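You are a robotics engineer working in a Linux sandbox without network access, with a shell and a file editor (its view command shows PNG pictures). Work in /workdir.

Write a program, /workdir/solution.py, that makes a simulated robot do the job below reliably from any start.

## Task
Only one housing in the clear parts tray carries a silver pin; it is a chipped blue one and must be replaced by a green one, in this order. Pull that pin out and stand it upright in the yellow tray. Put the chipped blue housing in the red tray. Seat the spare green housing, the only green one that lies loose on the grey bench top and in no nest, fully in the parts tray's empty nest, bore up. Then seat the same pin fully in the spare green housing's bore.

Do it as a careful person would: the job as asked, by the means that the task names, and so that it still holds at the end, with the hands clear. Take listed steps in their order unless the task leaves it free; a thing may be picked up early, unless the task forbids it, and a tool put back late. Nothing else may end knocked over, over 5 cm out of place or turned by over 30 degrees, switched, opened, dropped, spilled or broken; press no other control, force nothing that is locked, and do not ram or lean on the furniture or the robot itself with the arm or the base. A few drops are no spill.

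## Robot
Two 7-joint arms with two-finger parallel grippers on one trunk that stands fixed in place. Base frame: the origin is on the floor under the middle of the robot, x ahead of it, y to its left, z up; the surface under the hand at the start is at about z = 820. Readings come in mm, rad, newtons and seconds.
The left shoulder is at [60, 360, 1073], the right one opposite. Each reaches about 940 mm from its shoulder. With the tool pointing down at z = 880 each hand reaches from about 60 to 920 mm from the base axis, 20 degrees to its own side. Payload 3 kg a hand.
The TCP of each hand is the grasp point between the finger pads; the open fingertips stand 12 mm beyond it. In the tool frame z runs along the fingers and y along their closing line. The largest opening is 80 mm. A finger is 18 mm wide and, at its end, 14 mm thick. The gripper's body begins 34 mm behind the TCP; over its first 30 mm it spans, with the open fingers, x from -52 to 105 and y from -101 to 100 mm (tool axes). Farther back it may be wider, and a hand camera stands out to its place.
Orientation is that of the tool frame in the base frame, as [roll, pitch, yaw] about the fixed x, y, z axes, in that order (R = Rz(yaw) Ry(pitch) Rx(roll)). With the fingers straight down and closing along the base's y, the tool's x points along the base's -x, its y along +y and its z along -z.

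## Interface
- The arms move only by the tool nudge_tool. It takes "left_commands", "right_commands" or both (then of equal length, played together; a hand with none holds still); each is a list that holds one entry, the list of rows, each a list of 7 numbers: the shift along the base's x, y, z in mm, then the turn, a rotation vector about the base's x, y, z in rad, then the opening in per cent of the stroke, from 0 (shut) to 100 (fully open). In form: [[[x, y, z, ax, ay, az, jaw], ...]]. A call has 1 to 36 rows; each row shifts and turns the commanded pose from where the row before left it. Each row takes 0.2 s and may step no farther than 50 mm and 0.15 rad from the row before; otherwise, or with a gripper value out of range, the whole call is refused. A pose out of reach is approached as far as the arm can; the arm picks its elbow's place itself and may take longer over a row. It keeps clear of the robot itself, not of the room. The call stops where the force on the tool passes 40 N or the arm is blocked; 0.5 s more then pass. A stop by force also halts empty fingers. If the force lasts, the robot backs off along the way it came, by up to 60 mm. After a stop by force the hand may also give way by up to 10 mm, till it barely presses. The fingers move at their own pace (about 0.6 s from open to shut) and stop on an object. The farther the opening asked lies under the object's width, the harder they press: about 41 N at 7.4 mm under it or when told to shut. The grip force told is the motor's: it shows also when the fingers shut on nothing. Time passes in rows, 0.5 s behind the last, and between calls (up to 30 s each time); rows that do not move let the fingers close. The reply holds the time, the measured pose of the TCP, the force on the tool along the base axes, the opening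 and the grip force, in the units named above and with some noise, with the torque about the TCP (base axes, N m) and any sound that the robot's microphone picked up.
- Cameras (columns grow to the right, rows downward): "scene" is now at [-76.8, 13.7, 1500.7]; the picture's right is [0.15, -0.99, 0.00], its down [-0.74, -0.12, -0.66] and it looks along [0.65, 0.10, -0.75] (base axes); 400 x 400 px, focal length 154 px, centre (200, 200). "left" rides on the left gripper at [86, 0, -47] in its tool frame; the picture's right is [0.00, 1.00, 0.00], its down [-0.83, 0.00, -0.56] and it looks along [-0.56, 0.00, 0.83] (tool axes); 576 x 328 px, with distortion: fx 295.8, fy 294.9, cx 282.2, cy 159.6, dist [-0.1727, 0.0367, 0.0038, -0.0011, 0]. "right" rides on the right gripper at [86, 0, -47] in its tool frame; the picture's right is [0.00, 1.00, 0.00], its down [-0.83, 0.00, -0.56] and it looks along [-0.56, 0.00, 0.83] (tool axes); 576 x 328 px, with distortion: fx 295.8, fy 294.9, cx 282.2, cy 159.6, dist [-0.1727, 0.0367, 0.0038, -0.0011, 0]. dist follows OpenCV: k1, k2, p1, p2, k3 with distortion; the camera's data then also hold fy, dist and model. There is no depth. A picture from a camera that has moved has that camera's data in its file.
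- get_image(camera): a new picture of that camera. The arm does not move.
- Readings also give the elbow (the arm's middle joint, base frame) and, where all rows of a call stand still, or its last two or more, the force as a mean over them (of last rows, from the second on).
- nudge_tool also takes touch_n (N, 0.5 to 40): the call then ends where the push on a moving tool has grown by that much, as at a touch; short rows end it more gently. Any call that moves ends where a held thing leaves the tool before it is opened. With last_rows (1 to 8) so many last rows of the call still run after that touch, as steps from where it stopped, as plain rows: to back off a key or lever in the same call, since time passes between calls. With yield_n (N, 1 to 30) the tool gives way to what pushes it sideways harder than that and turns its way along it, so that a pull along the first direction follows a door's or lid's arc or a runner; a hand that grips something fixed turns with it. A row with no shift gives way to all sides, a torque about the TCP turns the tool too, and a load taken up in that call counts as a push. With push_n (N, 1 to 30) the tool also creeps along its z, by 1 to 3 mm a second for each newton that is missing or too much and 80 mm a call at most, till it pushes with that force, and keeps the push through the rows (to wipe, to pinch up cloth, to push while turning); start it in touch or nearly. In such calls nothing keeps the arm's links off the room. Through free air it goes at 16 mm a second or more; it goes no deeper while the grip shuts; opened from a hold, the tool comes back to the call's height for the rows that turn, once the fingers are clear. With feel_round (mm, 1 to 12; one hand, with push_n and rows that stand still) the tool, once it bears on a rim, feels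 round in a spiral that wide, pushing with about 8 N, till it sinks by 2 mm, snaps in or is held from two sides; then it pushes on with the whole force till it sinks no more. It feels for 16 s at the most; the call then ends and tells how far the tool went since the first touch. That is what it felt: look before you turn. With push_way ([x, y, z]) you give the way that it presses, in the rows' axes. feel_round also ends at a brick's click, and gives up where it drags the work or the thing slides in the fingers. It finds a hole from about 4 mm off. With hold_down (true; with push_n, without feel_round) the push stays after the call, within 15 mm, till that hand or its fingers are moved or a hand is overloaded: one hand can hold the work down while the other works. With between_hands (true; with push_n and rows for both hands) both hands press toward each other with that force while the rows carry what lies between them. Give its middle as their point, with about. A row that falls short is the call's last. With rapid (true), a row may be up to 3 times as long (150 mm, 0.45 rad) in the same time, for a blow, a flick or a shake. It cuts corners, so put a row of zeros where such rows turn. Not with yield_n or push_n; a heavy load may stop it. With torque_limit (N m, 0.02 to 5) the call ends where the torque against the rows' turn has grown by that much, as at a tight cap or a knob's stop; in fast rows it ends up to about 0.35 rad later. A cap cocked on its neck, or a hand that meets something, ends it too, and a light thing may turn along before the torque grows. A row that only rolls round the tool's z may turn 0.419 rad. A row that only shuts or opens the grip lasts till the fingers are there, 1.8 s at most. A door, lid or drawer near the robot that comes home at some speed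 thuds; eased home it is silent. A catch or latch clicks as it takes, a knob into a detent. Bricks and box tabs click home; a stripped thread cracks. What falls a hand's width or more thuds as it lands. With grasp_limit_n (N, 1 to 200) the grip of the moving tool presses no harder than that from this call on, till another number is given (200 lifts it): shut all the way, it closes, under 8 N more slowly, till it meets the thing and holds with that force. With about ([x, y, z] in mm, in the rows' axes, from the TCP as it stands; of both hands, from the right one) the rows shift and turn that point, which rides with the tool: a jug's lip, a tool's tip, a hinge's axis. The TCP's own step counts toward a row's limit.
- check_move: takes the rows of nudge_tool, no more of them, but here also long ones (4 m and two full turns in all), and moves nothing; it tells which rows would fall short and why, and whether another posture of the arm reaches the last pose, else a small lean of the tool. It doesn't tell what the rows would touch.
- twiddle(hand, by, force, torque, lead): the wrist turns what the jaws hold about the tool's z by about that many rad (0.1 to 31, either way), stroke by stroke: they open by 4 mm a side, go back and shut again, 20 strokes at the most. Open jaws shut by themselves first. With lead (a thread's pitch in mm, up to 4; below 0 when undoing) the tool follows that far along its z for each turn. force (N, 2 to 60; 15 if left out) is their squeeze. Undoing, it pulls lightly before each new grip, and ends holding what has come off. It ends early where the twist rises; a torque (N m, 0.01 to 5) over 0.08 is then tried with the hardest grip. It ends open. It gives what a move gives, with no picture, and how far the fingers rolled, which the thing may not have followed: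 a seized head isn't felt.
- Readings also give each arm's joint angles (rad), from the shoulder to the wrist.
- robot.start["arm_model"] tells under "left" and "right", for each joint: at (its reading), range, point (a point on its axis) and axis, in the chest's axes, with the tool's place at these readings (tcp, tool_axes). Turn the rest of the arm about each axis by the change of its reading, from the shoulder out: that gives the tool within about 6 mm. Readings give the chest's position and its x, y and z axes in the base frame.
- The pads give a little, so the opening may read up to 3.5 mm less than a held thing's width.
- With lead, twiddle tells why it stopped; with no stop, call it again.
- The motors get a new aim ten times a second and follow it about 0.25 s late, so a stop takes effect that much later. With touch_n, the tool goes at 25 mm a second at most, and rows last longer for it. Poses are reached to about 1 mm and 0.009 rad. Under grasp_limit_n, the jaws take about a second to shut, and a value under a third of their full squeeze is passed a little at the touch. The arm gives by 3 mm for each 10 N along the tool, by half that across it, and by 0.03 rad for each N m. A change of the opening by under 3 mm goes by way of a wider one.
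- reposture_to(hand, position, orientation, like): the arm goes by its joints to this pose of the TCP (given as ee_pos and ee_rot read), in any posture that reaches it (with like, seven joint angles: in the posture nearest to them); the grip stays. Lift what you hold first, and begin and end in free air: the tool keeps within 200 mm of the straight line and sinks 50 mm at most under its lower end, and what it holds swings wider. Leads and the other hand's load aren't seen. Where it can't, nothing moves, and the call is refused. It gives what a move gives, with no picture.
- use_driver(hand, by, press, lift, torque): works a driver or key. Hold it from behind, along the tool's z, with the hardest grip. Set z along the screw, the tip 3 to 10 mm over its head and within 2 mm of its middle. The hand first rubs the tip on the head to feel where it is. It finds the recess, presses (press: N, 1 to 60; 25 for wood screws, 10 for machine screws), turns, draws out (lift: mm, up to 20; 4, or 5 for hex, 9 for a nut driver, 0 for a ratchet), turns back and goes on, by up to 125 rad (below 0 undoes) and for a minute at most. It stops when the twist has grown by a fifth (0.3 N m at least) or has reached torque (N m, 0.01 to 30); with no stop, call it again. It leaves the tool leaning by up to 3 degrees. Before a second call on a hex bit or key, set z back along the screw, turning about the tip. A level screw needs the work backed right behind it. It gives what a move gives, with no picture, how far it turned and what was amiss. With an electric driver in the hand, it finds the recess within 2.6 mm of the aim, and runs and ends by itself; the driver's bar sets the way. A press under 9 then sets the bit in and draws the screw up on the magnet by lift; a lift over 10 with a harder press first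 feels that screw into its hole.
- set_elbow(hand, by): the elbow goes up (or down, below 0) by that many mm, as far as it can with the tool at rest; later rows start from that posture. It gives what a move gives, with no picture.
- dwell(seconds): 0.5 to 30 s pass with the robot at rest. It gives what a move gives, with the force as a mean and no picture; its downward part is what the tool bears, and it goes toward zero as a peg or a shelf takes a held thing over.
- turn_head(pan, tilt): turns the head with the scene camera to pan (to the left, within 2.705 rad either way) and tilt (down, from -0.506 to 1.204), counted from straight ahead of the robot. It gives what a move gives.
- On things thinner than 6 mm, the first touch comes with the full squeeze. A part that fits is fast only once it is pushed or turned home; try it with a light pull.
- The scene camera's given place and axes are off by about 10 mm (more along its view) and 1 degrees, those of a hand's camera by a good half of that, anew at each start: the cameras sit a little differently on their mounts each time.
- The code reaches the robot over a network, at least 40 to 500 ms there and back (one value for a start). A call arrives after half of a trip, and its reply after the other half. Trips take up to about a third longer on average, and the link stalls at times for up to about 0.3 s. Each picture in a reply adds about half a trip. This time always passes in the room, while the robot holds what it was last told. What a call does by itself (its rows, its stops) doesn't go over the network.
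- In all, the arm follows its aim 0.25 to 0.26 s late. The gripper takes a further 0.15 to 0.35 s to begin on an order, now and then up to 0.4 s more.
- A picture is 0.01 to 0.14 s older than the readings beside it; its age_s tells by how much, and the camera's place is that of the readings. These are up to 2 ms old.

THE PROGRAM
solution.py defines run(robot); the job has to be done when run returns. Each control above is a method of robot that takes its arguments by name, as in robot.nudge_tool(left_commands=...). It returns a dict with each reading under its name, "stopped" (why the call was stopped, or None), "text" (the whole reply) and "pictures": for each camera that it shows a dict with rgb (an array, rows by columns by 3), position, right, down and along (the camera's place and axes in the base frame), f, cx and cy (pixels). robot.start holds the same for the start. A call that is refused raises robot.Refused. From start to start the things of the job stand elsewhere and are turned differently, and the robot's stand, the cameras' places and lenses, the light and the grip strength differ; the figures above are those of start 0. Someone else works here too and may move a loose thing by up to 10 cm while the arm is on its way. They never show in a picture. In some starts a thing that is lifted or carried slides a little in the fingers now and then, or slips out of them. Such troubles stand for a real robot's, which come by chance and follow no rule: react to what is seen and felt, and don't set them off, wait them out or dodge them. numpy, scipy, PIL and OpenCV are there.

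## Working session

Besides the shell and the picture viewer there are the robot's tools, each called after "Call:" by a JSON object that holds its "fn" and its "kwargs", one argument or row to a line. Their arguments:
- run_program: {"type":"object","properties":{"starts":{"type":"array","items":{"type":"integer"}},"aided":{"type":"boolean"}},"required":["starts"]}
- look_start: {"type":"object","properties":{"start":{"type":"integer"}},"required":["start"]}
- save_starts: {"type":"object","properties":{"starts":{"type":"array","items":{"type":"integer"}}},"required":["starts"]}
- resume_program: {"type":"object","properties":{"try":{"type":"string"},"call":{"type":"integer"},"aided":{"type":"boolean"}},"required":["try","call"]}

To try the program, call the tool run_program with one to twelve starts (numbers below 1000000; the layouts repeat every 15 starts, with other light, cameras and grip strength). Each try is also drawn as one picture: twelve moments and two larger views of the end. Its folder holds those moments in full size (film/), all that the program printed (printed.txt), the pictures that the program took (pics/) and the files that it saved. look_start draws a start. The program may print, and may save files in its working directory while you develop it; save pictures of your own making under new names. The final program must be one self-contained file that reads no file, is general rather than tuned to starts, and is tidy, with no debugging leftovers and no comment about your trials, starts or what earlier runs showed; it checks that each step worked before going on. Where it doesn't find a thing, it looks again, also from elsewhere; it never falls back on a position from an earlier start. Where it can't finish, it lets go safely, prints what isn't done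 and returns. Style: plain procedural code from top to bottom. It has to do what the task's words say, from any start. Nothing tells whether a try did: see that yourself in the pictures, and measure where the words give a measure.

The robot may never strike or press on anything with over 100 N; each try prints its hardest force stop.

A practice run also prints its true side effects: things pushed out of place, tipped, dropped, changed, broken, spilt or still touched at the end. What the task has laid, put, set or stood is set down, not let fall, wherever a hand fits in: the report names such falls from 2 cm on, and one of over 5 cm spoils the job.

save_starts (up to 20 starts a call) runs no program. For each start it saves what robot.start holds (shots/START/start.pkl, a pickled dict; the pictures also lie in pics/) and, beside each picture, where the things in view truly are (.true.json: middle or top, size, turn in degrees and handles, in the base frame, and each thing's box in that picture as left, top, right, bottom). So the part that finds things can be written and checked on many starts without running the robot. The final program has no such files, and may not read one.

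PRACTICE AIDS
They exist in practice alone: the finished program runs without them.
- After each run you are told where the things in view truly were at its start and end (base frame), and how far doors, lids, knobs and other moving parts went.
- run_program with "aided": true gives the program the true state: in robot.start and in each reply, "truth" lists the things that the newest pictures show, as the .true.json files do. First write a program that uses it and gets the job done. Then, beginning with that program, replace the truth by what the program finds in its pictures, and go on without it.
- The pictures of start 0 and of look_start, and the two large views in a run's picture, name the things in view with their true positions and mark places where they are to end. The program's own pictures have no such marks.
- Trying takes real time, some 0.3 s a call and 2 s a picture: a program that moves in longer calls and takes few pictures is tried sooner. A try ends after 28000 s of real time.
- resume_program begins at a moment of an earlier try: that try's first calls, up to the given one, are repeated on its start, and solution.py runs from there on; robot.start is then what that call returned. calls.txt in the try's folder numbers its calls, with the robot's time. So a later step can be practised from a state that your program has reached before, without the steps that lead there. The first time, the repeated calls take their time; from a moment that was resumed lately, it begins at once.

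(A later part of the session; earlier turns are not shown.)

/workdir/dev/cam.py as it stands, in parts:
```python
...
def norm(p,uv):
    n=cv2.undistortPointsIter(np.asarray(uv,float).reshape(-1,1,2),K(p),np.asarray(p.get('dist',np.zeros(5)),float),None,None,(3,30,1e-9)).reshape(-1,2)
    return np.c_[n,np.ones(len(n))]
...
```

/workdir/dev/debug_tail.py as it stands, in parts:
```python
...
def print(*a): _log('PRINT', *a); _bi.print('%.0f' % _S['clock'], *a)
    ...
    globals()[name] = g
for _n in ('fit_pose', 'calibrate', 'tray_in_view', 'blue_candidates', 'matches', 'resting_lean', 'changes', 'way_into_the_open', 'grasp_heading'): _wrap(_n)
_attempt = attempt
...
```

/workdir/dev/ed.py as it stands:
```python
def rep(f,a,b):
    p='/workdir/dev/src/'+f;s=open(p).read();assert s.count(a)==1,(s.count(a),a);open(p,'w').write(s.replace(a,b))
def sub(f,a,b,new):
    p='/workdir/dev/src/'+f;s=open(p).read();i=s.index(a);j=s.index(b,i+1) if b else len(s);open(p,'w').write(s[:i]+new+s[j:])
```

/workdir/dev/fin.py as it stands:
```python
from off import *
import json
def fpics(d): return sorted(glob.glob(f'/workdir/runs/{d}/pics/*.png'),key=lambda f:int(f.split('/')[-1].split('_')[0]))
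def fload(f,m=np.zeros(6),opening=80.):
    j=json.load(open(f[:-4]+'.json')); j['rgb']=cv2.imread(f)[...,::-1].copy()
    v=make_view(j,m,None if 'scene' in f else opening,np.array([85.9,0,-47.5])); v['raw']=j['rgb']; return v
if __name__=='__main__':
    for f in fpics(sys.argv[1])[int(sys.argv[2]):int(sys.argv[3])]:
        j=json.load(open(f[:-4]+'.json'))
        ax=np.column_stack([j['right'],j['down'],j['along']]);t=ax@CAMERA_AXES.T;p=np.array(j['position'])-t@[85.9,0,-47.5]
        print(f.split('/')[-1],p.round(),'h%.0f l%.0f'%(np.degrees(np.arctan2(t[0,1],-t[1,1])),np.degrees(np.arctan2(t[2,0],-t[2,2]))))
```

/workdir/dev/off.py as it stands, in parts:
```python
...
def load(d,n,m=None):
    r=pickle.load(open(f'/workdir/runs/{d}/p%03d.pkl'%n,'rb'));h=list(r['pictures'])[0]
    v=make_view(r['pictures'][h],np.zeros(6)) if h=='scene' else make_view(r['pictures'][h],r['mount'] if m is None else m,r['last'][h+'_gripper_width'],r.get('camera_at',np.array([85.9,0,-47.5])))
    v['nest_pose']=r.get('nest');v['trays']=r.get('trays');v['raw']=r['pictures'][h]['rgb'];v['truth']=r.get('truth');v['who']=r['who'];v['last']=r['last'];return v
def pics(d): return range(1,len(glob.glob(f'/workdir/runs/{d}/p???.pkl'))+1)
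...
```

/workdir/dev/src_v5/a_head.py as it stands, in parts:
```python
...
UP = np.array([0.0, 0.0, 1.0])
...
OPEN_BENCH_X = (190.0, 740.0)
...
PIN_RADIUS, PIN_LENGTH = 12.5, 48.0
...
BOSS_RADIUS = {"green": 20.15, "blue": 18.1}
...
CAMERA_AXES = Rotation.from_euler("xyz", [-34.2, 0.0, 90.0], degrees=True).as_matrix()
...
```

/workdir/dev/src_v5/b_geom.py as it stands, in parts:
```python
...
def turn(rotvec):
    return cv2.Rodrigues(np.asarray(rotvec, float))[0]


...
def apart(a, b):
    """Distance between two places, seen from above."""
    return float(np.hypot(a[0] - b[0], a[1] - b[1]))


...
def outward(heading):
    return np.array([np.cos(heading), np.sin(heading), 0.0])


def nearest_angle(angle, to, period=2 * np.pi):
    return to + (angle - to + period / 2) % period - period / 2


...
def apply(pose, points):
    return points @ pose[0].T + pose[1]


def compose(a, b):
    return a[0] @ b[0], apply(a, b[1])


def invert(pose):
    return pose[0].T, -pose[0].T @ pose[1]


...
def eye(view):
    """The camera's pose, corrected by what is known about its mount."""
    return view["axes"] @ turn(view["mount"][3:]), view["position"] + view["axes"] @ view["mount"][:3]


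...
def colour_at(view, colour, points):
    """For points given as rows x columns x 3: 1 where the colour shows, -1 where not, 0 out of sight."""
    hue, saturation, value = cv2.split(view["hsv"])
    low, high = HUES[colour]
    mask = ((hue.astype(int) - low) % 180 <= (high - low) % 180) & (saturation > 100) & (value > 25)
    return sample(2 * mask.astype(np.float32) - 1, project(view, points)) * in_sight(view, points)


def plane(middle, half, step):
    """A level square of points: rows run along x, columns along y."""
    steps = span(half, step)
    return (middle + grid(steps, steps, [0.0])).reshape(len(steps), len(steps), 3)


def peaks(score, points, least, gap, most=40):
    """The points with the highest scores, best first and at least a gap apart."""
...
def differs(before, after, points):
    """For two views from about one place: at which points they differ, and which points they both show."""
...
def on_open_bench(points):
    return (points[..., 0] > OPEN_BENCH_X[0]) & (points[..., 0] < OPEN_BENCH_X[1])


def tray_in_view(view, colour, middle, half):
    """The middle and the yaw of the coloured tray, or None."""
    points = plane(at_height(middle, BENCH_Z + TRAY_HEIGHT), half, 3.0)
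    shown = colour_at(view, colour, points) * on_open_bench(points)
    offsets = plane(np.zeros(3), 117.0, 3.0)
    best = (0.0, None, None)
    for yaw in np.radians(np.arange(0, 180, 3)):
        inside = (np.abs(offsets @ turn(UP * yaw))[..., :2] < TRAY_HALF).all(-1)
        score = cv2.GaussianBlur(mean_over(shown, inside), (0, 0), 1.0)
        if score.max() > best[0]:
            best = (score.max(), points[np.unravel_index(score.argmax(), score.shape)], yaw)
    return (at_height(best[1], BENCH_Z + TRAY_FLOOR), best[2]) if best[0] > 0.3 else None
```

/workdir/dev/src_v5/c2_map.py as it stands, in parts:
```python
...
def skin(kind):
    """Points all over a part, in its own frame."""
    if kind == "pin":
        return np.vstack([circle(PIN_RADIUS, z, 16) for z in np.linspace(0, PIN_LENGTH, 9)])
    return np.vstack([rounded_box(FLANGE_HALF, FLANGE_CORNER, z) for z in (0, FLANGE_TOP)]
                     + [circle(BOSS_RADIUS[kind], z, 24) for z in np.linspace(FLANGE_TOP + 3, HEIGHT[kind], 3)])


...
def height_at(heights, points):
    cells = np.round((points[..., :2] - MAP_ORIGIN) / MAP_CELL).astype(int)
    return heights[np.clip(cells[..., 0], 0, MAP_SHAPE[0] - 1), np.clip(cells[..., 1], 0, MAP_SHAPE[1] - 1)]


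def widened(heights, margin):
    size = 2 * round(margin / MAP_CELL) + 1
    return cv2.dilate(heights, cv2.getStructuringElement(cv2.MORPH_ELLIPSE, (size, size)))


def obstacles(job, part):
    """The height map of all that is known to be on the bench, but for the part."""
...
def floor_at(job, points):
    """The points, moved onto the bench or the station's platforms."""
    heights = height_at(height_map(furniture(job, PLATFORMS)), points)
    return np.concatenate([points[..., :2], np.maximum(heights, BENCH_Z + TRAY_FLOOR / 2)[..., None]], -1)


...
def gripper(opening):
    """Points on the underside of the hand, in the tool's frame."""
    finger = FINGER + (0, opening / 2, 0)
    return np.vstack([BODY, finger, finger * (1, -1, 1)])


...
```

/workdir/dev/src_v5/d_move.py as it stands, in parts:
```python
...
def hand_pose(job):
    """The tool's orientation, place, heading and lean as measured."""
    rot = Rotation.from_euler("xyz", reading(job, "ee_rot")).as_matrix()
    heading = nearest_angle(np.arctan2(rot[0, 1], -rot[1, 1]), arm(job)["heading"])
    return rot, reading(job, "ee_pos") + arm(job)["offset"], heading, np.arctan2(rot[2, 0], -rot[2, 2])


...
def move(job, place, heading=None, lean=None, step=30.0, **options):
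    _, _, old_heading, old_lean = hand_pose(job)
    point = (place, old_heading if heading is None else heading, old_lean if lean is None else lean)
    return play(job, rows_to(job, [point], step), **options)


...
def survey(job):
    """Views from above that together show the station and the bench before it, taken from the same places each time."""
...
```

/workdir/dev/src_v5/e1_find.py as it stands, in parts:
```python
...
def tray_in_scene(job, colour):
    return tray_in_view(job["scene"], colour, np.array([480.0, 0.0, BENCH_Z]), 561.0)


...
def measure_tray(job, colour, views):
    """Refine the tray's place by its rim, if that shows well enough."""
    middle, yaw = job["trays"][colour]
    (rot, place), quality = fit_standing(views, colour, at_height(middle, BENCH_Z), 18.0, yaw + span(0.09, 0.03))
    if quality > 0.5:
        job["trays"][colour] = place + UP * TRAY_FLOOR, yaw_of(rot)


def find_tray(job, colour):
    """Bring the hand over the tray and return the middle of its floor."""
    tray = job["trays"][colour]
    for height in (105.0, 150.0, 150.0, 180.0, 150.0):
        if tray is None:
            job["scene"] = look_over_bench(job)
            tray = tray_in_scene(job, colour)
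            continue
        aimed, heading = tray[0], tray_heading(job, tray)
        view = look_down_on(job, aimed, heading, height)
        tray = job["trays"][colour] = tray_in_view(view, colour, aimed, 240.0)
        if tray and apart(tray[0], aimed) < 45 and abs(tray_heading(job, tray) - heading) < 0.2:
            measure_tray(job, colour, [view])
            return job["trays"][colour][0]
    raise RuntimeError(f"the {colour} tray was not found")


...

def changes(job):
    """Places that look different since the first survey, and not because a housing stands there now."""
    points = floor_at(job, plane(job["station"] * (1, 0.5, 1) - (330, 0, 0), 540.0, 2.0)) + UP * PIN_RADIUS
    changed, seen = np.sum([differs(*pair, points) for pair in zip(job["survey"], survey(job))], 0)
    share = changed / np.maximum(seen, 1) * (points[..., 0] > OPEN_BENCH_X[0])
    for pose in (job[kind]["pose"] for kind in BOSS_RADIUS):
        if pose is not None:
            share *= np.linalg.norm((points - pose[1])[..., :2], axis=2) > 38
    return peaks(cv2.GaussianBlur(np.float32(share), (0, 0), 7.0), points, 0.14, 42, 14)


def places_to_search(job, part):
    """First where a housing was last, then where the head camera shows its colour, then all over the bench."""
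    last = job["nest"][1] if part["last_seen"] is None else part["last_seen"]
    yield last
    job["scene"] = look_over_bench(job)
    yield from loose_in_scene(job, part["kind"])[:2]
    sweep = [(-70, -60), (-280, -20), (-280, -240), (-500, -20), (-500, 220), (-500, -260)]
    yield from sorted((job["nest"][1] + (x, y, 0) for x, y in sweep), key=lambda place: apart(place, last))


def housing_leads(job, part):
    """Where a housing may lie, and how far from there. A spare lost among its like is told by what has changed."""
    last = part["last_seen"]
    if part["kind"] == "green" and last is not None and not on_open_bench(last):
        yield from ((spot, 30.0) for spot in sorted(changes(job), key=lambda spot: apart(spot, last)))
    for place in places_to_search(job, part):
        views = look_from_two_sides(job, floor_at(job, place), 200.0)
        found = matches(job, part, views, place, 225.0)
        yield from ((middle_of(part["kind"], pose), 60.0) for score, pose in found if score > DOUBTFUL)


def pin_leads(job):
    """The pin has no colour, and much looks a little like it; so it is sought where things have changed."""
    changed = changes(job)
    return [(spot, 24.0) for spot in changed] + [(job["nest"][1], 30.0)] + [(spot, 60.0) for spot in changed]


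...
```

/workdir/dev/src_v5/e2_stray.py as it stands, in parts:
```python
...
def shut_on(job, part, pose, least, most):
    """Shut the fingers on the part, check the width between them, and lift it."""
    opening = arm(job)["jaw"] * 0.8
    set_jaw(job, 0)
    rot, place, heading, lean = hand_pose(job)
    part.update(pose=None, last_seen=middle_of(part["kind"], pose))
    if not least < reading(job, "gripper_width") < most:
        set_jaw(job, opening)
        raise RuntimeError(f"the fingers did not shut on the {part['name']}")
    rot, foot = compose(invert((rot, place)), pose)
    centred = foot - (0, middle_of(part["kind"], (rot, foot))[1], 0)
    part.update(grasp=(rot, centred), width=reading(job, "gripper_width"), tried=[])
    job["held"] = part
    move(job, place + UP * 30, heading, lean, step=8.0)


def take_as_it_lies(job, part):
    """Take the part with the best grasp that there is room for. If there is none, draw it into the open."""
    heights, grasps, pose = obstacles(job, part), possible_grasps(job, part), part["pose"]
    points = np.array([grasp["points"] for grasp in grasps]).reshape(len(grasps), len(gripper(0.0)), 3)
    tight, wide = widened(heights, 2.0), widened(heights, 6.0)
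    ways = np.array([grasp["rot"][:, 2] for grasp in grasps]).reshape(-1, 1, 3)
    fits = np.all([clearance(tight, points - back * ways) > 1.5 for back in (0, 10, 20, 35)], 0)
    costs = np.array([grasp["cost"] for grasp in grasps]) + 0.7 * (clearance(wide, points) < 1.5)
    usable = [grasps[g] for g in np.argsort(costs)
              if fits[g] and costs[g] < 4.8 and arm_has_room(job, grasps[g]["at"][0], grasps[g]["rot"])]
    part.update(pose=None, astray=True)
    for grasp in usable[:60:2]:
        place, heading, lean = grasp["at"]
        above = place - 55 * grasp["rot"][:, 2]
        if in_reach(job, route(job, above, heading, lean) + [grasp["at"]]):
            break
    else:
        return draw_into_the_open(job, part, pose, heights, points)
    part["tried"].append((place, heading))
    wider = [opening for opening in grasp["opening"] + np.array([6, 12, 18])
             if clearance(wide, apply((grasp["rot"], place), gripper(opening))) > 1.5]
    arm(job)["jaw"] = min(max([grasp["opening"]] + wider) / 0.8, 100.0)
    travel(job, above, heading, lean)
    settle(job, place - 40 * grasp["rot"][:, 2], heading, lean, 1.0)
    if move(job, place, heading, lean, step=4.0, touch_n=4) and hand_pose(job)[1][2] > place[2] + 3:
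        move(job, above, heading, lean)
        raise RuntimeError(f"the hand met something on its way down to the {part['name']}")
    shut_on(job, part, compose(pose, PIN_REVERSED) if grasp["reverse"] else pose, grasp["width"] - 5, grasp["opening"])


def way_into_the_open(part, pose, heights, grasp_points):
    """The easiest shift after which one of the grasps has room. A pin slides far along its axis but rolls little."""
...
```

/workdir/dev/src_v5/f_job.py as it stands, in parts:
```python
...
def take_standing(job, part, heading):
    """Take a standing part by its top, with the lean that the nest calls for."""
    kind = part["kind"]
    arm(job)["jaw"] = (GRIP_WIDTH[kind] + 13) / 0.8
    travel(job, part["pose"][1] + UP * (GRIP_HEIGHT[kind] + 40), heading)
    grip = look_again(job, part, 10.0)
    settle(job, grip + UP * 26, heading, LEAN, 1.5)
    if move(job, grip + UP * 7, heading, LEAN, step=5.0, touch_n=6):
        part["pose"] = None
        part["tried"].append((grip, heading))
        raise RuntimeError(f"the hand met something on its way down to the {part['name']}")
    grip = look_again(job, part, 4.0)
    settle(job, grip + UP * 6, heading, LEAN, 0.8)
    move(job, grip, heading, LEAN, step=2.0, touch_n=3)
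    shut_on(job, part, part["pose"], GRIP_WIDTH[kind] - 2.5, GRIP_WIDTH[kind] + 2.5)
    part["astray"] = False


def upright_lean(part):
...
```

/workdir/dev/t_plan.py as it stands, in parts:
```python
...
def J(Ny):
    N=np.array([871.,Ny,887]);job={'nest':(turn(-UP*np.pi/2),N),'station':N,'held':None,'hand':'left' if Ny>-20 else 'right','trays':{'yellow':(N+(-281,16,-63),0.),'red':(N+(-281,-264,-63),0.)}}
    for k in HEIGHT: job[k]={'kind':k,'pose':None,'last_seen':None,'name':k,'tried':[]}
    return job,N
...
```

View /tmp/a.png

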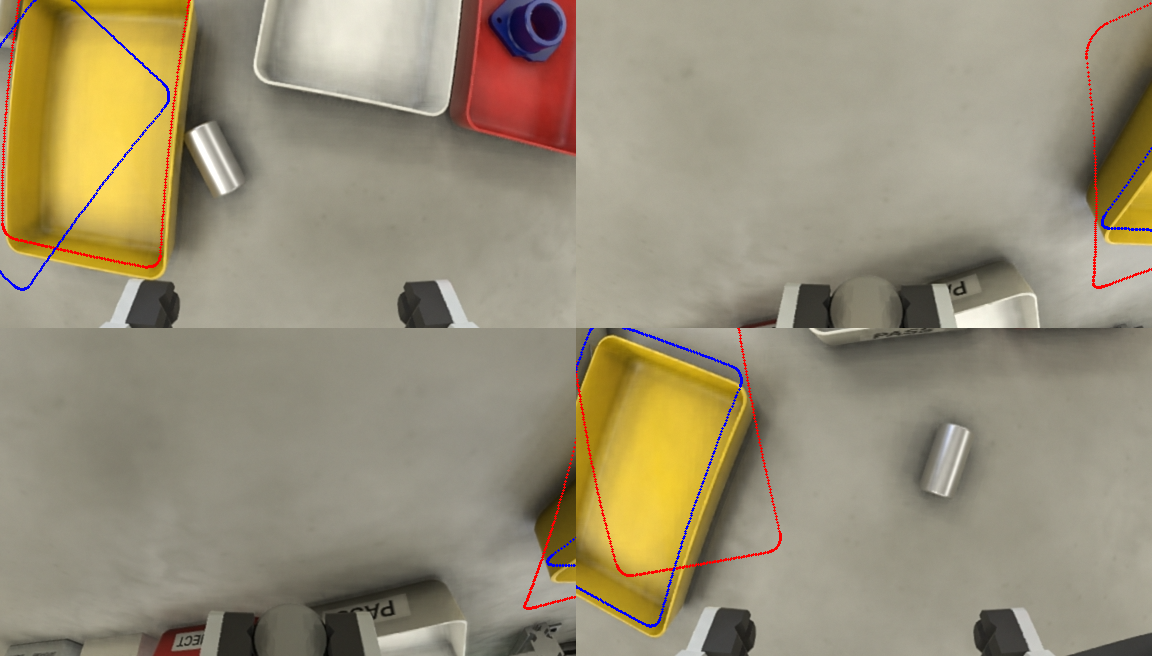

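```bash
cd /workdir; cat > solution.py <<'EOF'
def run(robot):
    print("\n".join(l for l in robot.start["text"].split("\n") if not l.startswith(("right", "chest", "head"))))
    r = robot.get_image(camera="left")
    r = robot.get_image(camera="scene")
    print([(t["name"], t.get("centre"), t["yaw"], t.get("tilt")) for t in r["truth"] if t["name"][:4] in ("hold", "shor")])
EOF
```

```text
(no output)
```

Call:
{"fn": "resume_program", "kwargs": {
  "try": "030_start135",
  "call": 162,
  "aided": true
}}

```text
start 135: the program ran to its end; ended at 342 s after 2 calls; force stops 0; side effects: none; picture: runs/034_start135/film.png
truly, at the start (base frame, mm): short aluminium pin middle [871.0, 129.0, 911.0], turned -90.0 degrees; hold tray top [453.0, 167.0, 823.0], turned -88.0 degrees; chipped bearing housing middle [871.0, 129.0, 898.0], turned -90.0 degrees; reject tray middle [590.0, -135.0, 837.0], turned -90.0 degrees; spare bearing housing middle [277.0, 145.0, 830.0], turned -66.0 degrees; middle left green nest top [871.0, 129.0, 887.0], turned -90.0 degrees; bore top [277.0, 145.0, 820.0], turned -46.0 degrees; beacon switch middle [555.0, 372.0, 880.0], turned to 90.0 degrees (shut 0.0, open 90.0); recipe dial middle [555.0, 317.0, 880.0], turned to -45.0 degrees (shut -45.0, open 45.0); camera switch middle [555.0, 425.0, 880.0], turned to 90.0 degrees (shut 0.0, open 90.0); inspect button middle [555.0, 262.0, 880.0], slid to -0.0 (shut 0.0, open 4.0); bearing housing middle [772.0, -31.0, 897.0], turned -90.0 degrees; bearing housing middle [772.0, -136.0, 898.0], turned -91.0 degrees; bearing housing middle [772.0, 48.0, 897.0], turned -90.0 degrees; bearing housing middle [772.0, -218.0, 898.0], turned -90.0 degrees; pass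 tray middle [590.0, 5.0, 837.0], turned -90.0 degrees
truly, at the end (base frame, mm): short aluminium pin middle [523.0, 151.0, 837.0], turned -162.0 degrees; hold tray top [453.0, 165.0, 823.0], turned -88.0 degrees; chipped bearing housing middle [588.0, -135.0, 835.0], turned -127.0 degrees; reject tray middle [590.0, -135.0, 837.0], turned -90.0 degrees; spare bearing housing middle [871.0, 129.0, 897.0], turned 90.0 degrees; middle left green nest top [871.0, 129.0, 887.0], turned -90.0 degrees; bore top [871.0, 129.0, 887.0], turned 110.0 degrees; hold tray middle [453.0, 164.0, 839.0], turned -88.0 degrees; pass tray middle [590.0, 5.0, 837.0], turned -90.0 degrees; aluminium pin middle [533.0, -249.0, 853.0], turned -90.0 degrees; camera data plug middle [540.0, -483.0, 877.0], turned 90.0 degrees; laptop power plug middle [540.0, -397.0, 865.0], turned 90.0 degrees; pin block middle [585.0, -275.0, 832.0], turned 0.0 degrees; aluminium pin middle [637.0, -249.0, 853.0], turned -90.0 degrees; aluminium pin middle [585.0, -301.0, 853.0], turned -90.0 degrees; recipe dial middle [555.0, 317.0, 880.0], turned to -45.0 degrees (shut -45.0, open 45.0)
truly, parts that move: beacon switch turns from 0 (shut) to 90 (open) degrees: 90 at the start, 90 to 90 on the way, 90 at the end; recipe dial turns from -45 (shut) to 45 (open) degrees: -45 at the start, -45 to -45 on the way, -45 at the end; camera switch turns from 0 (shut) to 90 (open) degrees: 90 at the start, 90 to 90 on the way, 90 at the end; inspect button slides from 0 (shut) to 4 (open) mm: -0 at the start, -0 to -0 on the way, -0 at the end
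clock: 340.2
left_ee_pos: [390.5, -2.5, 904.1]
left_ee_rot: [3.14, -0.004, 2.675]
left_contact_force: [0.2, -0.3, 0.2]
left_mean force: [0.09, 0.16, 0.25]
left_wrist_torque: [-0.01, 0.01, 0.02]
left_gripper_width: 0.0
left_grasp_force: 29.4
left_joint angles: [1.087, 0.108, -0.251, 2.424, 0.045, 0.616, 0.335]
left_elbow: [131.6, 269.9, 1380.7]
left joints allow a turn about the tool's z of: [4.014, -1.745]
[('short aluminium pin', [523.0, 151.0, 837.0], -162.0, 89), ('hold tray', None, -88.0, None), ('hold tray', [453.0, 164.0, 839.0], -88.0, 1)]
```

```bash
cd /workdir; cp dev/solution_v5_final.py solution.py; cd dev; cat > t_traymove.py <<'EOF'
import glob,pickle,numpy as np
for d in sorted(glob.glob('/workdir/runs/0*')):
    last={};ev=[]
    fs=sorted(glob.glob(d+'/p???.pkl'))
    for f in fs[:260]:
        try: r=pickle.load(open(f,'rb'))
        except Exception: continue
        if not r.get('truth'): 
            if f==fs[0]: break
            continue
        for t in r['truth']:
            if t['name'].endswith('tray') and 'centre' in t:
                p=np.array(t['centre'][:2]+[t['yaw']],float)
                if t['name'] in last and np.abs(p-last[t['name']]).max()>6: ev.append((f[-7:-4],t['name'],last[t['name']].tolist(),p.tolist(),r['who'][-30:]))
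                last[t['name']]=p
    if ev: print(d.split('/')[-1],ev[:3])
EOF
timeout 550 python3 t_traymove.py; cat t_chg.py
```

```text
021_start49 [('013', 'hold tray', [590.0, 145.0, -90.0], [603.0, 141.0, -90.0], 'ds>changes>survey>look_down_on'), ('033', 'hold tray', [602.0, 137.0, -90.0], [610.0, 141.0, -90.0], 'open>look_closely>look_down_on')]
021_start51 [('045', 'hold tray', [589.0, 145.0, -90.0], [582.0, 144.0, -91.0], 'open>look_closely>look_down_on')]
022_start58 [('013', 'hold tray', [590.0, 145.0, -90.0], [572.0, 142.0, -91.0], 'ds>changes>survey>look_down_on')]
024_start68 [('055', 'hold tray', [592.0, 195.0, -90.0], [567.0, 194.0, -87.0], 'cate>locate>leads>look_down_on')]
024_start71 [('041', 'hold tray', [590.0, 195.0, -90.0], [581.0, 195.0, -92.0], 'open>look_closely>look_down_on')]
from t_plan import *
import off
from multiprocessing import Pool
old={};exec(open('/workdir/dev/src/a_head.py').read()+open('/tmp/b_old.py').read(),old)
def one(d):
    who={n:pickle.load(open(f'/workdir/runs/{d}/p%03d.pkl'%n,'rb'))['who'] for n in pics(d)}
    first=[n for n in who if 'pinned_housing>survey' in who[n]][-6:];later=[n for n in who if 'changes>survey' in who[n]]
    if len(first)<6:return ''
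    A=[load(d,n) for n in first];out=[];lastt=None
    for k in range(0,len(later)-5,6):
        B=[load(d,n) for n in later[k:k+6]];job,N=J(A[0]['nest_pose'][1][1]);job['nest']=A[0]['nest_pose'];job['station']=job['nest'][1];job['survey']=A
        off.survey=lambda j:B
        T={t['name'][:5]:t for t in B[-1]['truth'] or []}
        if 'short' not in T:continue
        c=np.array(T['short']['centre']);kind='pin'
        if c[2]>840 and c[2]<850 and T['short']['tilt']<3 and apart(c,B[0]['trays']['yellow'][0])<8 and 'spare' in T: c=np.array(T['spare']['centre']);kind='green'
        if c[2]<800 or (lastt is not None and apart(c,lastt)<2):continue
        lastt=c
        for kk,nm in (('green','spare'),('blue','chipp')):
            if nm in T and kk!=kind: job[kk]['pose']=(np.eye(3),np.array(T[nm]['centre'])-UP*10)
        o='%s %s'%(kind,c.round())
        for f in (old['differs'],NEW):
            off.differs=f;ch=off.changes(job);ds=[apart(c,s) for s in ch]
            o+=' | n%d rank%s d%.0f'%(len(ch),np.argmin(ds) if ds else '-',min(ds,default=999))
        out.append(d[:3]+d[-3:]+' '+o)
    return '\n'.join(out)
NEW=differs
if __name__=='__main__':
    with Pool(4) as p:
        for s in p.imap(one,[x.split('/')[-1] for x in sorted(glob.glob('/workdir/runs/02[1245]_*'))]):
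            if s:print(s)
```

```bash
cd /workdir/dev; head -12 t_plan.py; python3 fin.py 030_start135 4 14 | paste - - -; cat > t_135.py <<'EOF'
from fin import *
import off,fin
P='/workdir/runs/030_start135/pics/'
fs=fpics('030_start135'); num=lambda f:int(f.split('/')[-1].split('_')[0])
def tool(f):
    j=json.load(open(f[:-4]+'.json'));ax=np.column_stack([j['right'],j['down'],j['along']]);t=ax@CAMERA_AXES.T;return np.array(j['position'])-t@[85.9,0,-47.5]
first=[f for f in fs[:20] if 'left' in f and abs(tool(f)[2]-1085)<5][-6:]
print([num(f) for f in first])
insp=[fload(f) for f in fs[:8] if 'left' in f and num(f)>0 and f not in first]
m=np.zeros(6)
A=[fload(f,m) for f in first]
SETS={'slip1':([159,165,168,170,172,174],(440,85)),'slip2':([227,229,231,233,235,237],(369,12))}
def job135():
    N=np.array([871,129,887.])
    job={'nest':(turn(UP*np.pi/2),N),'station':N,'survey':A,'hand':'left','trays':{'yellow':(np.array([453,167,824.]),0.035),'red':(np.array([590,-135,824.]),0.)}}
    for k in ('pin','blue','green'): job[k]={'kind':k,'pose':None,'last_seen':None,'tried':[]}
    job['blue']['pose']=(np.eye(3),np.array([589,-135,824.]));job['green']['pose']=job['nest']
    return job
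if __name__=='__main__':
  for name,(ns,c) in SETS.items():
    B=[fload(P+'%d_left.png'%n,m) for n in ns];job=job135();off.survey=lambda j:B
    points = floor_at(job, plane(job["station"] * (1, 0.5, 1) - (330, 0, 0), 540.0, 2.0)) + UP * PIN_RADIUS
    changed, seen = np.sum([differs(*pair, points) for pair in zip(A, B)], 0)
    share = changed / np.maximum(seen, 1) * (points[..., 0] > OPEN_BENCH_X[0])
    bl=cv2.GaussianBlur(np.float32(share), (0, 0), 7.0)
    pk=peaks(bl, np.dstack([points,bl]), 0.14, 42, 60)
    print(name,len(pk),[(int(p[0]),int(p[1]),round(float(p[3]),2),'PIN' if apart(p,c)<20 else '') for p in pk])
    cv2.imwrite('/tmp/%s.png'%name,np.uint8(255*share))
  cv2.imwrite('/tmp/a.png',np.hstack([cv2.imread('/tmp/%s.png'%n) for n in SETS]))
EOF
python3 t_135.py
```

```text
from off import *
def plan(job,part,label):
    t0=time.time();heights, grasps = obstacles(job, part), possible_grasps(job, part)
    points = np.array([g["points"] for g in grasps])
    ways = np.array([grasp["rot"][:, 2] for grasp in grasps]).reshape(-1, 1, 3)
    fits = np.all([clearance(widened(heights,2.), points - back * ways) > 1.5 for back in (0, 10, 20, 35)], 0);roomy=clearance(widened(heights,6.), points) > 1.5
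    costs = np.array([g["cost"] for g in grasps]) + 0.7 * ~roomy
    us=[g for g in np.argsort(costs) if fits[g] and costs[g]<4.8 and arm_has_room(job, grasps[g]["at"][0], grasps[g]["rot"])]
    o='%s use%d'%(label,len(us))
    if us:
        g=grasps[us[0]];pl,h,l=g['at'];pose=compose(part["pose"], PIN_REVERSED) if g["reverse"] else part["pose"]
        part['grasp']=compose(invert((g['rot'],pl)),pose);job["held"]=part;part['width']=g['width'];__import__("off").hand_pose=lambda j:(g["rot"],pl,h,l);job["reply"]={job["hand"]+"_gripper_width":g["width"]}
008_left.png [ 801.  145. 1067.] h-17 l29	010_left.png [826. 141. 998.] h-16 l29	013_left.png [872. 129. 966.] h-16 l29
016_left.png [ 757.  142. 1086.] h-16 l29	018_left.png [ 756.   23. 1086.] h-15 l29	021_left.png [ 547.  -19. 1084.] h-16 l29
023_left.png [ 338. -159. 1084.] h-16 l29	026_left.png [ 335.   75. 1088.] h-16 l29	028_left.png [ 548.  140. 1083.] h-16 l29
031_left.png [869. 130. 970.] h-16 l29		
[16, 18, 21, 23, 26, 28]
slip1 15 [(579, -129, 0.92, ''), (271, 142, 0.88, ''), (857, 126, 0.75, ''), (437, 84, 0.62, 'PIN'), (597, -91, 0.34, ''), (549, -159, 0.3, ''), (621, -127, 0.22, ''), (301, 112, 0.21, ''), (593, -169, 0.19, ''), (407, 54, 0.17, ''), (875, 164, 0.17, ''), (233, 160, 0.17, ''), (555, -93, 0.16, ''), (257, 102, 0.15, ''), (855, 84, 0.15, '')]
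slip2 45 [(513, 124, 0.98, ''), (385, 118, 0.98, ''), (579, -129, 0.92, ''), (527, 164, 0.92, ''), (425, 104, 0.9, ''), (335, 220, 0.89, ''), (377, 218, 0.88, ''), (271, 142, 0.87, ''), (443, 250, 0.87, ''), (475, 106, 0.86, ''), (363, 154, 0.82, ''), (377, 296, 0.79, ''), (857, 126, 0.76, ''), (347, 262, 0.75, ''), (529, 206, 0.7, ''), (419, 214, 0.68, ''), (401, 254, 0.68, ''), (359, 10, 0.57, 'PIN'), (479, 228, 0.56, ''), (419, 292, 0.55, ''), (327, 178, 0.54, ''), (417, 146, 0.53, ''), (485, 156, 0.49, ''), (511, 82, 0.44, ''), (555, 132, 0.42, ''), (393, 76, 0.39, ''), (343, 116, 0.37, ''), (517, 248, 0.35, ''), (597, -91, 0.35, ''), (549, -159, 0.3, ''), (305, 250, 0.25, ''), (455, 192, 0.21, ''), (621, -127, 0.21, ''), (451, 70, 0.2, ''), (293, 106, 0.2, ''), (565, 182, 0.2, ''), (481, 270, 0.19, ''), (593, -169, 0.19, ''), (555, -93, 0.17, ''), (875, 164, 0.17, ''), (553, 90, 0.17, ''), (233, 160, 0.17, ''), (389, -19, 0.15, ''), (875, 88, 0.15, ''), (249, 106, 0.14, '')]
```

View /tmp/a.png

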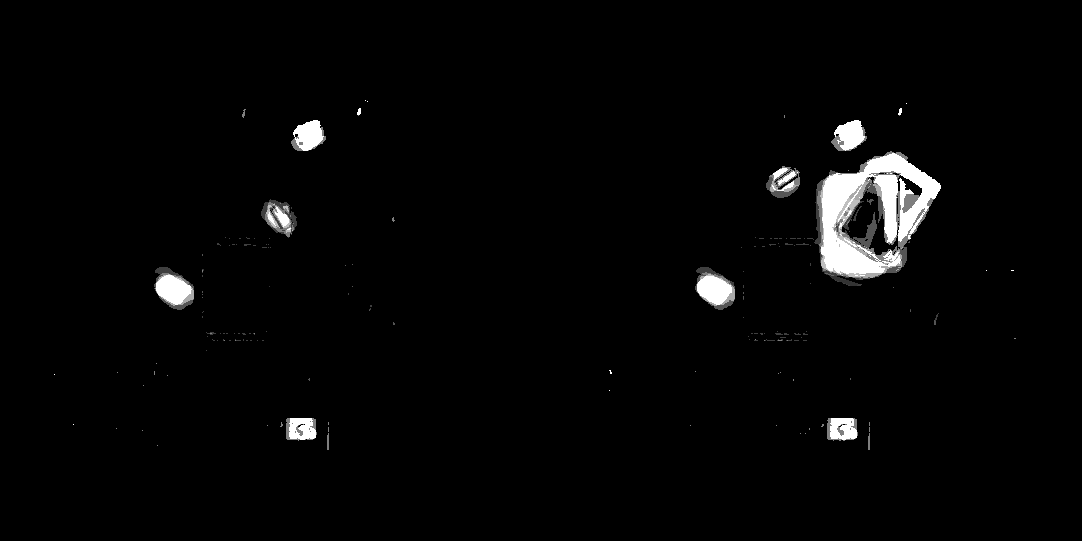

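```bash
cd /workdir/dev; sed -n '/^def colour_at/,/^def plane/p;/^def on_open_bench/,/^def tray_in/p' src/b_geom.py; PYTHONPATH=. python3 - <<'EOF'
from ed import *
rep('b_geom.py','def tray_in_view(view, colour, middle, half):','def tray_in_views(views, colour, middle, half):')
rep('b_geom.py','    shown = colour_at(view, colour, points) * on_open_bench(points)\n','    shown = np.max([colour_at(view, colour, points) for view in views], 0) * on_open_bench(points)\n')
rep('e1_find.py','tray_in_view(job["scene"], colour,','tray_in_views([job["scene"]], colour,')
rep('e1_find.py','tray_in_view(view, colour, aimed, 240.0)','tray_in_views([view], colour, aimed, 240.0)')
sub('e1_find.py','def changes(job):','def places_to_search','''def follow_trays(job, views):
    """Measure the trays anew; a falling part may have knocked one aside."""
    for colour, tray in job["trays"].items():
        if tray:
            job["trays"][colour] = tray_in_views(views, colour, tray[0], 240.0) or tray
            measure_tray(job, colour, views)


def changes(job, place):
    """Spots that look different since the first survey, but for the housings; plain ones near the place first."""
    views = survey(job)
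    follow_trays(job, views)
    points = floor_at(job, plane(job["station"] * (1, 0.5, 1) - (330, 0, 0), 540.0, 2.0)) + UP * PIN_RADIUS
    changed, seen = np.sum([differs(*pair, points) for pair in zip(job["survey"], views)], 0)
    share = changed / np.maximum(seen, 1) * (points[..., 0] > OPEN_BENCH_X[0])
    for pose in (job[kind]["pose"] for kind in BOSS_RADIUS):
        if pose is not None:
            share *= np.linalg.norm((points - pose[1])[..., :2], axis=2) > 38
    share = cv2.GaussianBlur(np.float32(share), (0, 0), 7.0)
    spots = peaks(share, np.dstack([points, share]), 0.14, 42)
    return [spot[:3] for spot in sorted(spots, key=lambda spot: (80 + apart(spot, place)) / spot[3])]


''')
rep('e1_find.py','for spot in sorted(changes(job), key=lambda spot: apart(spot, last)))','for spot in changes(job, last))')
rep('e1_find.py','''    changed = changes(job)
    return [(spot, 24.0) for spot in changed] + [(job["nest"][1], 30.0)] + [(spot, 60.0) for spot in changed]
''','''    changed = changes(job, job["pin"]["last_seen"])
    return [(spot, 24.0) for spot in changed] + [(job["nest"][1], 30.0)] + [(spot, 60.0) for spot in changed[:8]]
''')
rep('e2_stray.py','''    """Shut the fingers on the part, check the width between them, and lift it."""''','''    """Shut the fingers on the part, and check the width between them."""''')
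rep('e2_stray.py','''    rot, place, heading, lean = hand_pose(job)
    part.update(pose=None, last_seen=middle_of''','''    part.update(pose=None, last_seen=middle_of''')
rep('e2_stray.py','compose(invert((rot, place)), pose)\n    centred','compose(invert(hand_pose(job)[:2]), pose)\n    centred')
rep('e2_stray.py','''    job["held"] = part
    move(job, place + UP * 30, heading, lean, step=8.0)
''','''    job["held"] = part


def lift(job):
    move(job, hand_pose(job)[1] + UP * 30, step=8.0)


def draw_from_under_rims(job):
    """Shift the held part a little, if it lies so close to a tray that it would catch the rim on its way up."""
    part, tool = job["held"], hand_pose(job)[:2]
    points = apply(tool, np.vstack([gripper(part["width"]), apply(part["grasp"], skin(part["kind"]))])) + UP * 6
    wide = widened(obstacles(job, part), 6.0)
    shifts = [length * outward(way) for length in (0, 5, 10) for way in np.radians(np.arange(0, 360, 30))]
    shift = min(shifts, key=lambda each: np.sum(points[:, 2] < height_at(wide, points + each)))
    if shift.any() and on_open_bench(tool[1]):
        move(job, tool[1] + shift + UP * 1.5, step=3.0)
''')
rep('e2_stray.py','''grasp["width"] - 5, grasp["opening"])
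''','''grasp["width"] - 5, grasp["opening"])
    draw_from_under_rims(job)
    lift(job)
''')
rep('f_job.py','''GRIP_WIDTH[kind] + 2.5)
    part["astray"] = False
''','''GRIP_WIDTH[kind] + 2.5)
    lift(job)
    part["astray"] = False
''')
EOF
sed -i "s/'tray_in_view'/'tray_in_views'/" debug_tail.py; grep -n "lift\b" src/*.py | cut -c1-160
```

```text
def colour_at(view, colour, points):
    """For points given as rows x columns x 3: 1 where the colour shows, -1 where not, 0 out of sight."""
    hue, saturation, value = cv2.split(view["hsv"])
    low, high = HUES[colour]
    mask = ((hue.astype(int) - low) % 180 <= (high - low) % 180) & (saturation > 100) & (value > 25)
    return sample(2 * mask.astype(np.float32) - 1, project(view, points)) * in_sight(view, points)


def plane(middle, half, step):
def on_open_bench(points):
    return (points[..., 0] > OPEN_BENCH_X[0]) & (points[..., 0] < OPEN_BENCH_X[1])


def tray_in_view(view, colour, middle, half):
src/e2_stray.py:50:        for lean, lift in product(leans, (2, 4.5, 8) if flats is None else (2, 5, 9, 13, 17)):
src/e2_stray.py:51:            rot, place = hand_rot(heading, lean), apply(pose, UP * z) + UP * lift + offset * outward(heading)
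src/e2_stray.py:57:            cost = 4 * skew + lift / 12 + abs(offset) / 20 + 0.1 * abs(lean - 0.2) + abs(z - HEIGHT[kind] / 2) / 200
src/e2_stray.py:82:def lift(job):
src/e2_stray.py:126:    lift(job)
src/f_job.py:51:    lift(job)
```

```bash
cd /workdir/dev; PYTHONPATH=. python3 - <<'EOF'
from ed import *
rep('b_geom.py','np.max([colour_at(view, colour, points) for view in views], 0) * on_open_bench(points)','sum(colour_at(view, colour, points) for view in views).clip(-1, 1) * on_open_bench(points)')
rep('e2_stray.py','def lift(job):','def lift_off(job):')
rep('e2_stray.py','    lift(job)\n','    lift_off(job)\n')
rep('f_job.py','    lift(job)\n','    lift_off(job)\n')
EOF
grep -n "^def J" -A8 t_plan.py; cat > t_chg3.py <<'EOF'
from t_plan import *
import off
from multiprocessing import Pool
def one(d):
    who={n:pickle.load(open(f'/workdir/runs/{d}/p%03d.pkl'%n,'rb'))['who'] for n in list(pics(d))[:400]}
    first=[n for n in who if 'pinned_housing>survey' in who[n]][-6:];later=[n for n in who if 'changes>survey' in who[n]]
    if len(first)<6:return ''
    A=[load(d,n) for n in first];out=[];lastt=None
    for k in range(0,len(later)-5,6):
        B=[load(d,n) for n in later[k:k+6]];job,N=J(A[0]['nest_pose'][1][1]);job['nest']=A[0]['nest_pose'];job['station']=job['nest'][1];job['survey']=A
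        job['trays']=dict(B[0]['trays'])
        off.survey=lambda j:B
        T={t['name'][:5]:t for b in B for t in b['truth'] or [] if 'centre' in t}
        if 'short' not in T:continue
        c=np.array(T['short']['centre']);kind='pin'
        if c[2]>840 and c[2]<850 and T['short']['tilt']<3 and apart(c,B[0]['trays']['yellow'][0])<8 and 'spare' in T: c=np.array(T['spare']['centre']);kind='green'
        if c[2]<800 or (lastt is not None and apart(c,lastt)<2):continue
        lastt=c
        for kk,nm in (('green','spare'),('blue','chipp')):
            if nm in T and kk!=kind: job[kk]['pose']=(np.eye(3),np.array(T[nm]['centre'])-UP*10)
        o='%s %s'%(kind,c.round())
        near=np.array([v for kk,v in load(d,later[k]-1)['last'].items() if kk.endswith('ee_pos')]);near=min(near,key=lambda p:apart(p,c))
        t0=time.time();ch=off.changes(job,near);ds=[apart(c,s) for s in ch]
        o+=' | n%d rank%s d%.0f %.1fs'%(len(ch),np.argmin(ds) if ds else '-',min(ds,default=999),time.time()-t0)
        for col,nm in (('yellow','hold '),('red','rejec')):
            if nm in T and job['trays'][col]:
                o+=' | %s %.1f %.1f'%(col[0],apart(job['trays'][col][0],T[nm]['centre']),np.degrees(nearest_angle(job['trays'][col][1]-np.radians(T[nm]['yaw']+90),0,np.pi)))
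        out.append(d[:3]+d[-3:]+' '+o)
    return '\n'.join(out)
if __name__=='__main__':
    with Pool(4) as p:
        for s in p.imap(one,[x.split('/')[-1] for x in sorted(glob.glob('/workdir/runs/02[1245]_*'))]):
            if s:print(s)
EOF
cat > t_135b.py <<'EOF'
from t_135 import *
for name,(ns,c) in SETS.items():
    B=[fload(P+'%d_left.png'%n,m) for n in ns];job=job135();off.survey=lambda j:B
    ch=off.changes(job,np.array([c[0]+30,c[1]+10,900]));ds=[apart(c,s) for s in ch]
    print(name,len(ch),np.argmin(ds),min(ds),job['trays'])
EOF
python3 t_135b.py; timeout 560 python3 t_chg3.py
```

```text
20:def J(Ny):
21-    N=np.array([871.,Ny,887]);job={'nest':(turn(-UP*np.pi/2),N),'station':N,'held':None,'hand':'left' if Ny>-20 else 'right','trays':{'yellow':(N+(-281,16,-63),0.),'red':(N+(-281,-264,-63),0.)}}
22-    for k in HEIGHT: job[k]={'kind':k,'pose':None,'last_seen':None,'name':k,'tried':[]}
23-    return job,N
24-if __name__=='__main__':
25-  for Ny,kind,off,ang in [(79,'pin',(-500,-100,832.5),(30,90,0)),(179,'pin',(-281,16,836.5),(30,90,0)),(79,'pin',(-281,16-46,836.5),(0,90,0)),(79,'pin',(-281+67,16-46,836.5),(0,90,0)),(-71,'pin',(-281-79,16,836.5),(90,90,0)),
26-  (79,'pin',(-55,-52,903),(-65,90,0)),(-71,'pin',(-50,-40,903),(90,90,0)),(79,'pin',(-59,70,893),(20,90,0)),(79,"pin",(-173,0,832.5),(90,90,0)),(79,"pin",(-173,110,832.5),(90,90,0)),(129,"pin",(-250,99,832.5),(90,90,0)),(129,"pin",(-120,166,892.5),(90,90,0)),
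27-  (79,'green',(-500,-100,842),(30,103,0)),(79,'green',(-500,-100,842),(-30,103,90)),(-71,'green',(-500,-100,830),(30,180,0)),(179,'green',(-281,-124,834),(30,180,0)),(179,'green',(-281,-124,834),(100,180,0)),(79,'green',(-281+62,16+35,834),(0,0,0)),(79,'blue',(-60,-25,910),(100,23,0))]:
28-    job,N=J(Ny);rot=attitudes([ang])[0];c=N*(1,1,0)+off;part=job[kind];part['pose']=(rot,c-rot@UP*HEIGHT[kind]/2)
[16, 18, 21, 23, 26, 28]
slip1 8 0 3.0413812651491097 {'yellow': (array([442.22, 167.79, 824.  ]), 0.04636512855036466), 'red': (array([ 577.61, -133.18,  824.  ]), -3.558043572635695e-05)}
slip2 38 2 10.111874208078342 {'yellow': (array([416.48, 209.05, 824.  ]), 2.5666665420734294), 'red': (array([ 577.84, -132.99,  824.  ]), 0.0011089194296326438)}
021t49 pin [639. 106. 836.] | n15 rank0 d5 17.8s | y 2.4 -0.5 | r 0.5 -0.1
021t49 pin [539. 168. 837.] | n17 rank0 d5 15.6s | y 2.2 0.0 | r 0.5 -0.1
021t50 pin [694.  64. 833.] | n1 rank0 d5 14.6s | y 0.1 0.5 | r 0.9 -0.0
021t50 pin [ 457. -101.  833.] | n3 rank0 d6 13.7s | y 0.3 0.4 | r 0.9 -0.1
021t51 pin [869. 130. 911.] | n0 rank- d999 14.7s | y 1.4 -0.2 | r 1.3 -0.1
021t52 pin [654. 156. 837.] | n3 rank0 d4 14.6s | y 1.3 -0.2 | r 1.2 -0.1
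021t52 pin [703.  98. 833.] | n7 rank1 d3 12.5s | y 1.2 -0.5 | r 1.2 -0.0
021t53 pin [563. 210. 837.] | n6 rank0 d5 15.9s | y 1.6 0.0 | r 1.9 0.0
021t53 pin [448. 103. 833.] | n2 rank0 d14 13.3s | y 1.6 -0.1 | r 1.9 0.0
021t54 pin [652.  70. 837.] | n5 rank0 d2 12.7s | y 1.5 -0.0 | r 1.3 0.0
021t54 pin [429. -76. 833.] | n1 rank0 d7 12.3s | y 1.9 -0.2 | r 1.4 -0.0
022t55 pin [634. 176. 848.] | n5 rank0 d3 15.6s | y 2.1 -0.1 | r 1.1 0.3
022t56 pin [577. 192. 837.] | n6 rank0 d9 15.7s | y 1.4 -0.0 | r 1.5 0.2
022t56 pin [526. 180. 837.] | n9 rank0 d9 13.2s | y 1.6 -0.2 | r 1.5 -0.0
022t57 pin [611. 220. 837.] | n5 rank0 d4 11.8s | y 1.0 -0.5 | r 0.3 -0.1
022t57 pin [638. 216. 837.] | n9 rank0 d5 10.6s | y 0.7 0.4 | r 0.1 -0.0
022t58 pin [693. 165. 844.] | n14 rank1 d19 13.9s | y 1.1 -0.1 | r 0.3 0.1
022t58 pin [744. 325. 893.] | n23 rank9 d18 14.2s | y 0.9 -0.1 | r 0.3 0.1
022t59 pin [871.  78. 911.] | n0 rank- d999 13.6s | y 1.2 -0.1 | r 0.9 -0.2
022t59 pin [652.  93. 848.] | n11 rank0 d6 12.9s | y 1.1 -0.1 | r 0.8 -0.2
022t60 pin [727. 104. 914.] | n3 rank0 d1 11.3s | y 1.4 0.5 | r 0.7 0.0
022t60 pin [662. 132. 833.] | n6 rank1 d7 11.6s | y 1.3 0.5 | r 0.7 -0.1
022t60 pin [663. 128. 833.] | n7 rank0 d7 11.9s | y 1.3 0.4 | r 0.6 -0.1
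024t67 green [816. 126. 908.] | n14 rank4 d9 14.6s | y 0.4 -0.3 | r 1.2 -0.3
024t67 pin [824. 153. 903.] | n6 rank1 d3 13.1s | y 0.5 -0.2 | r 1.3 -0.4
024t68 pin [568. 194. 848.] | n28 rank0 d9 14.2s | y 0.7 0.3 | r 0.9 0.1
024t68 green [871. 179. 897.] | n29 rank11 d4 11.8s | y 0.8 0.3 | r 0.9 -0.0
024t68 pin [727. 190. 914.] | n23 rank8 d8 12.6s | y 0.8 0.3 | r 0.8 0.1
024t69 green [739.  29. 910.] | n16 rank5 d4 12.0s | y 1.3 -0.1 | r 1.6 0.1
024t69 pin [730.  46. 914.] | n7 rank1 d1 12.2s | y 1.3 -0.0 | r 1.7 0.0
024t70 green [702. 133. 842.] | n13 rank7 d3 12.4s | y 1.1 -0.4 | r 0.7 0.0
024t71 green [703. 157. 842.] | n14 rank6 d4 13.1s | y 1.5 -0.1 | r 2.3 0.1
024t71 pin [695. 197. 844.] | n15 rank0 d16 12.7s | y 1.3 -0.2 | r 2.0 -0.1
024t72 green [813. 174. 909.] | n14 rank5 d6 11.2s | y 0.9 0.1 | r 1.2 0.1
024t72 pin [728. 191. 914.] | n8 rank1 d2 12.2s | y 1.0 -0.0 | r 1.2 0.2
025t70 green [726. 119. 901.] | n17 rank5 d10 12.0s | y 1.0 -0.1 | r 0.6 0.0
025t70 pin [827. 165. 902.] | n7 rank1 d4 12.0s | y 1.2 -0.0 | r 0.5 -0.1
025t73 green [761. 125. 917.] | n14 rank6 d8 12.4s | y 0.9 -0.0 | r 1.7 0.4
025t73 green [871. 129. 897.] | n13 rank2 d5 9.4s | y 1.2 -0.0 | r 1.7 0.2
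025t74 green [760.  77. 917.] | n17 rank6 d9 9.1s | y 1.4 -0.0 | r 1.0 -0.1
025t74 green [871.  79. 897.] | n13 rank2 d4 11.4s | y 1.4 -0.1 | r 1.2 0.0
025t74 pin [702.  91. 844.] | n11 rank0 d10 6.2s | y 1.1 -0.2 | r 1.3 -0.1
025t74 pin [434. -44. 844.] | n12 rank1 d4 4.9s | y 1.0 -0.1 | r 1.1 -0.0
025t75 green [609. 134. 830.] | n15 rank2 d6 12.3s | y 0.2 0.6 | r 1.0 -0.0
025t75 pin [785. 141. 931.] | n6 rank1 d4 7.3s | y 0.2 0.5 | r 1.0 0.0
025t76 green [826.  91. 900.] | n16 rank5 d16 11.4s | y 1.3 -0.2 | r 2.1 0.2
025t78 green [ 771. -106.  912.] | n14 rank6 d8 6.9s | y 0.4 0.3 | r 0.7 0.1
025t78 pin [812. -88. 914.] | n7 rank2 d1 4.5s | y 0.6 0.3 | r 0.8 0.1
```

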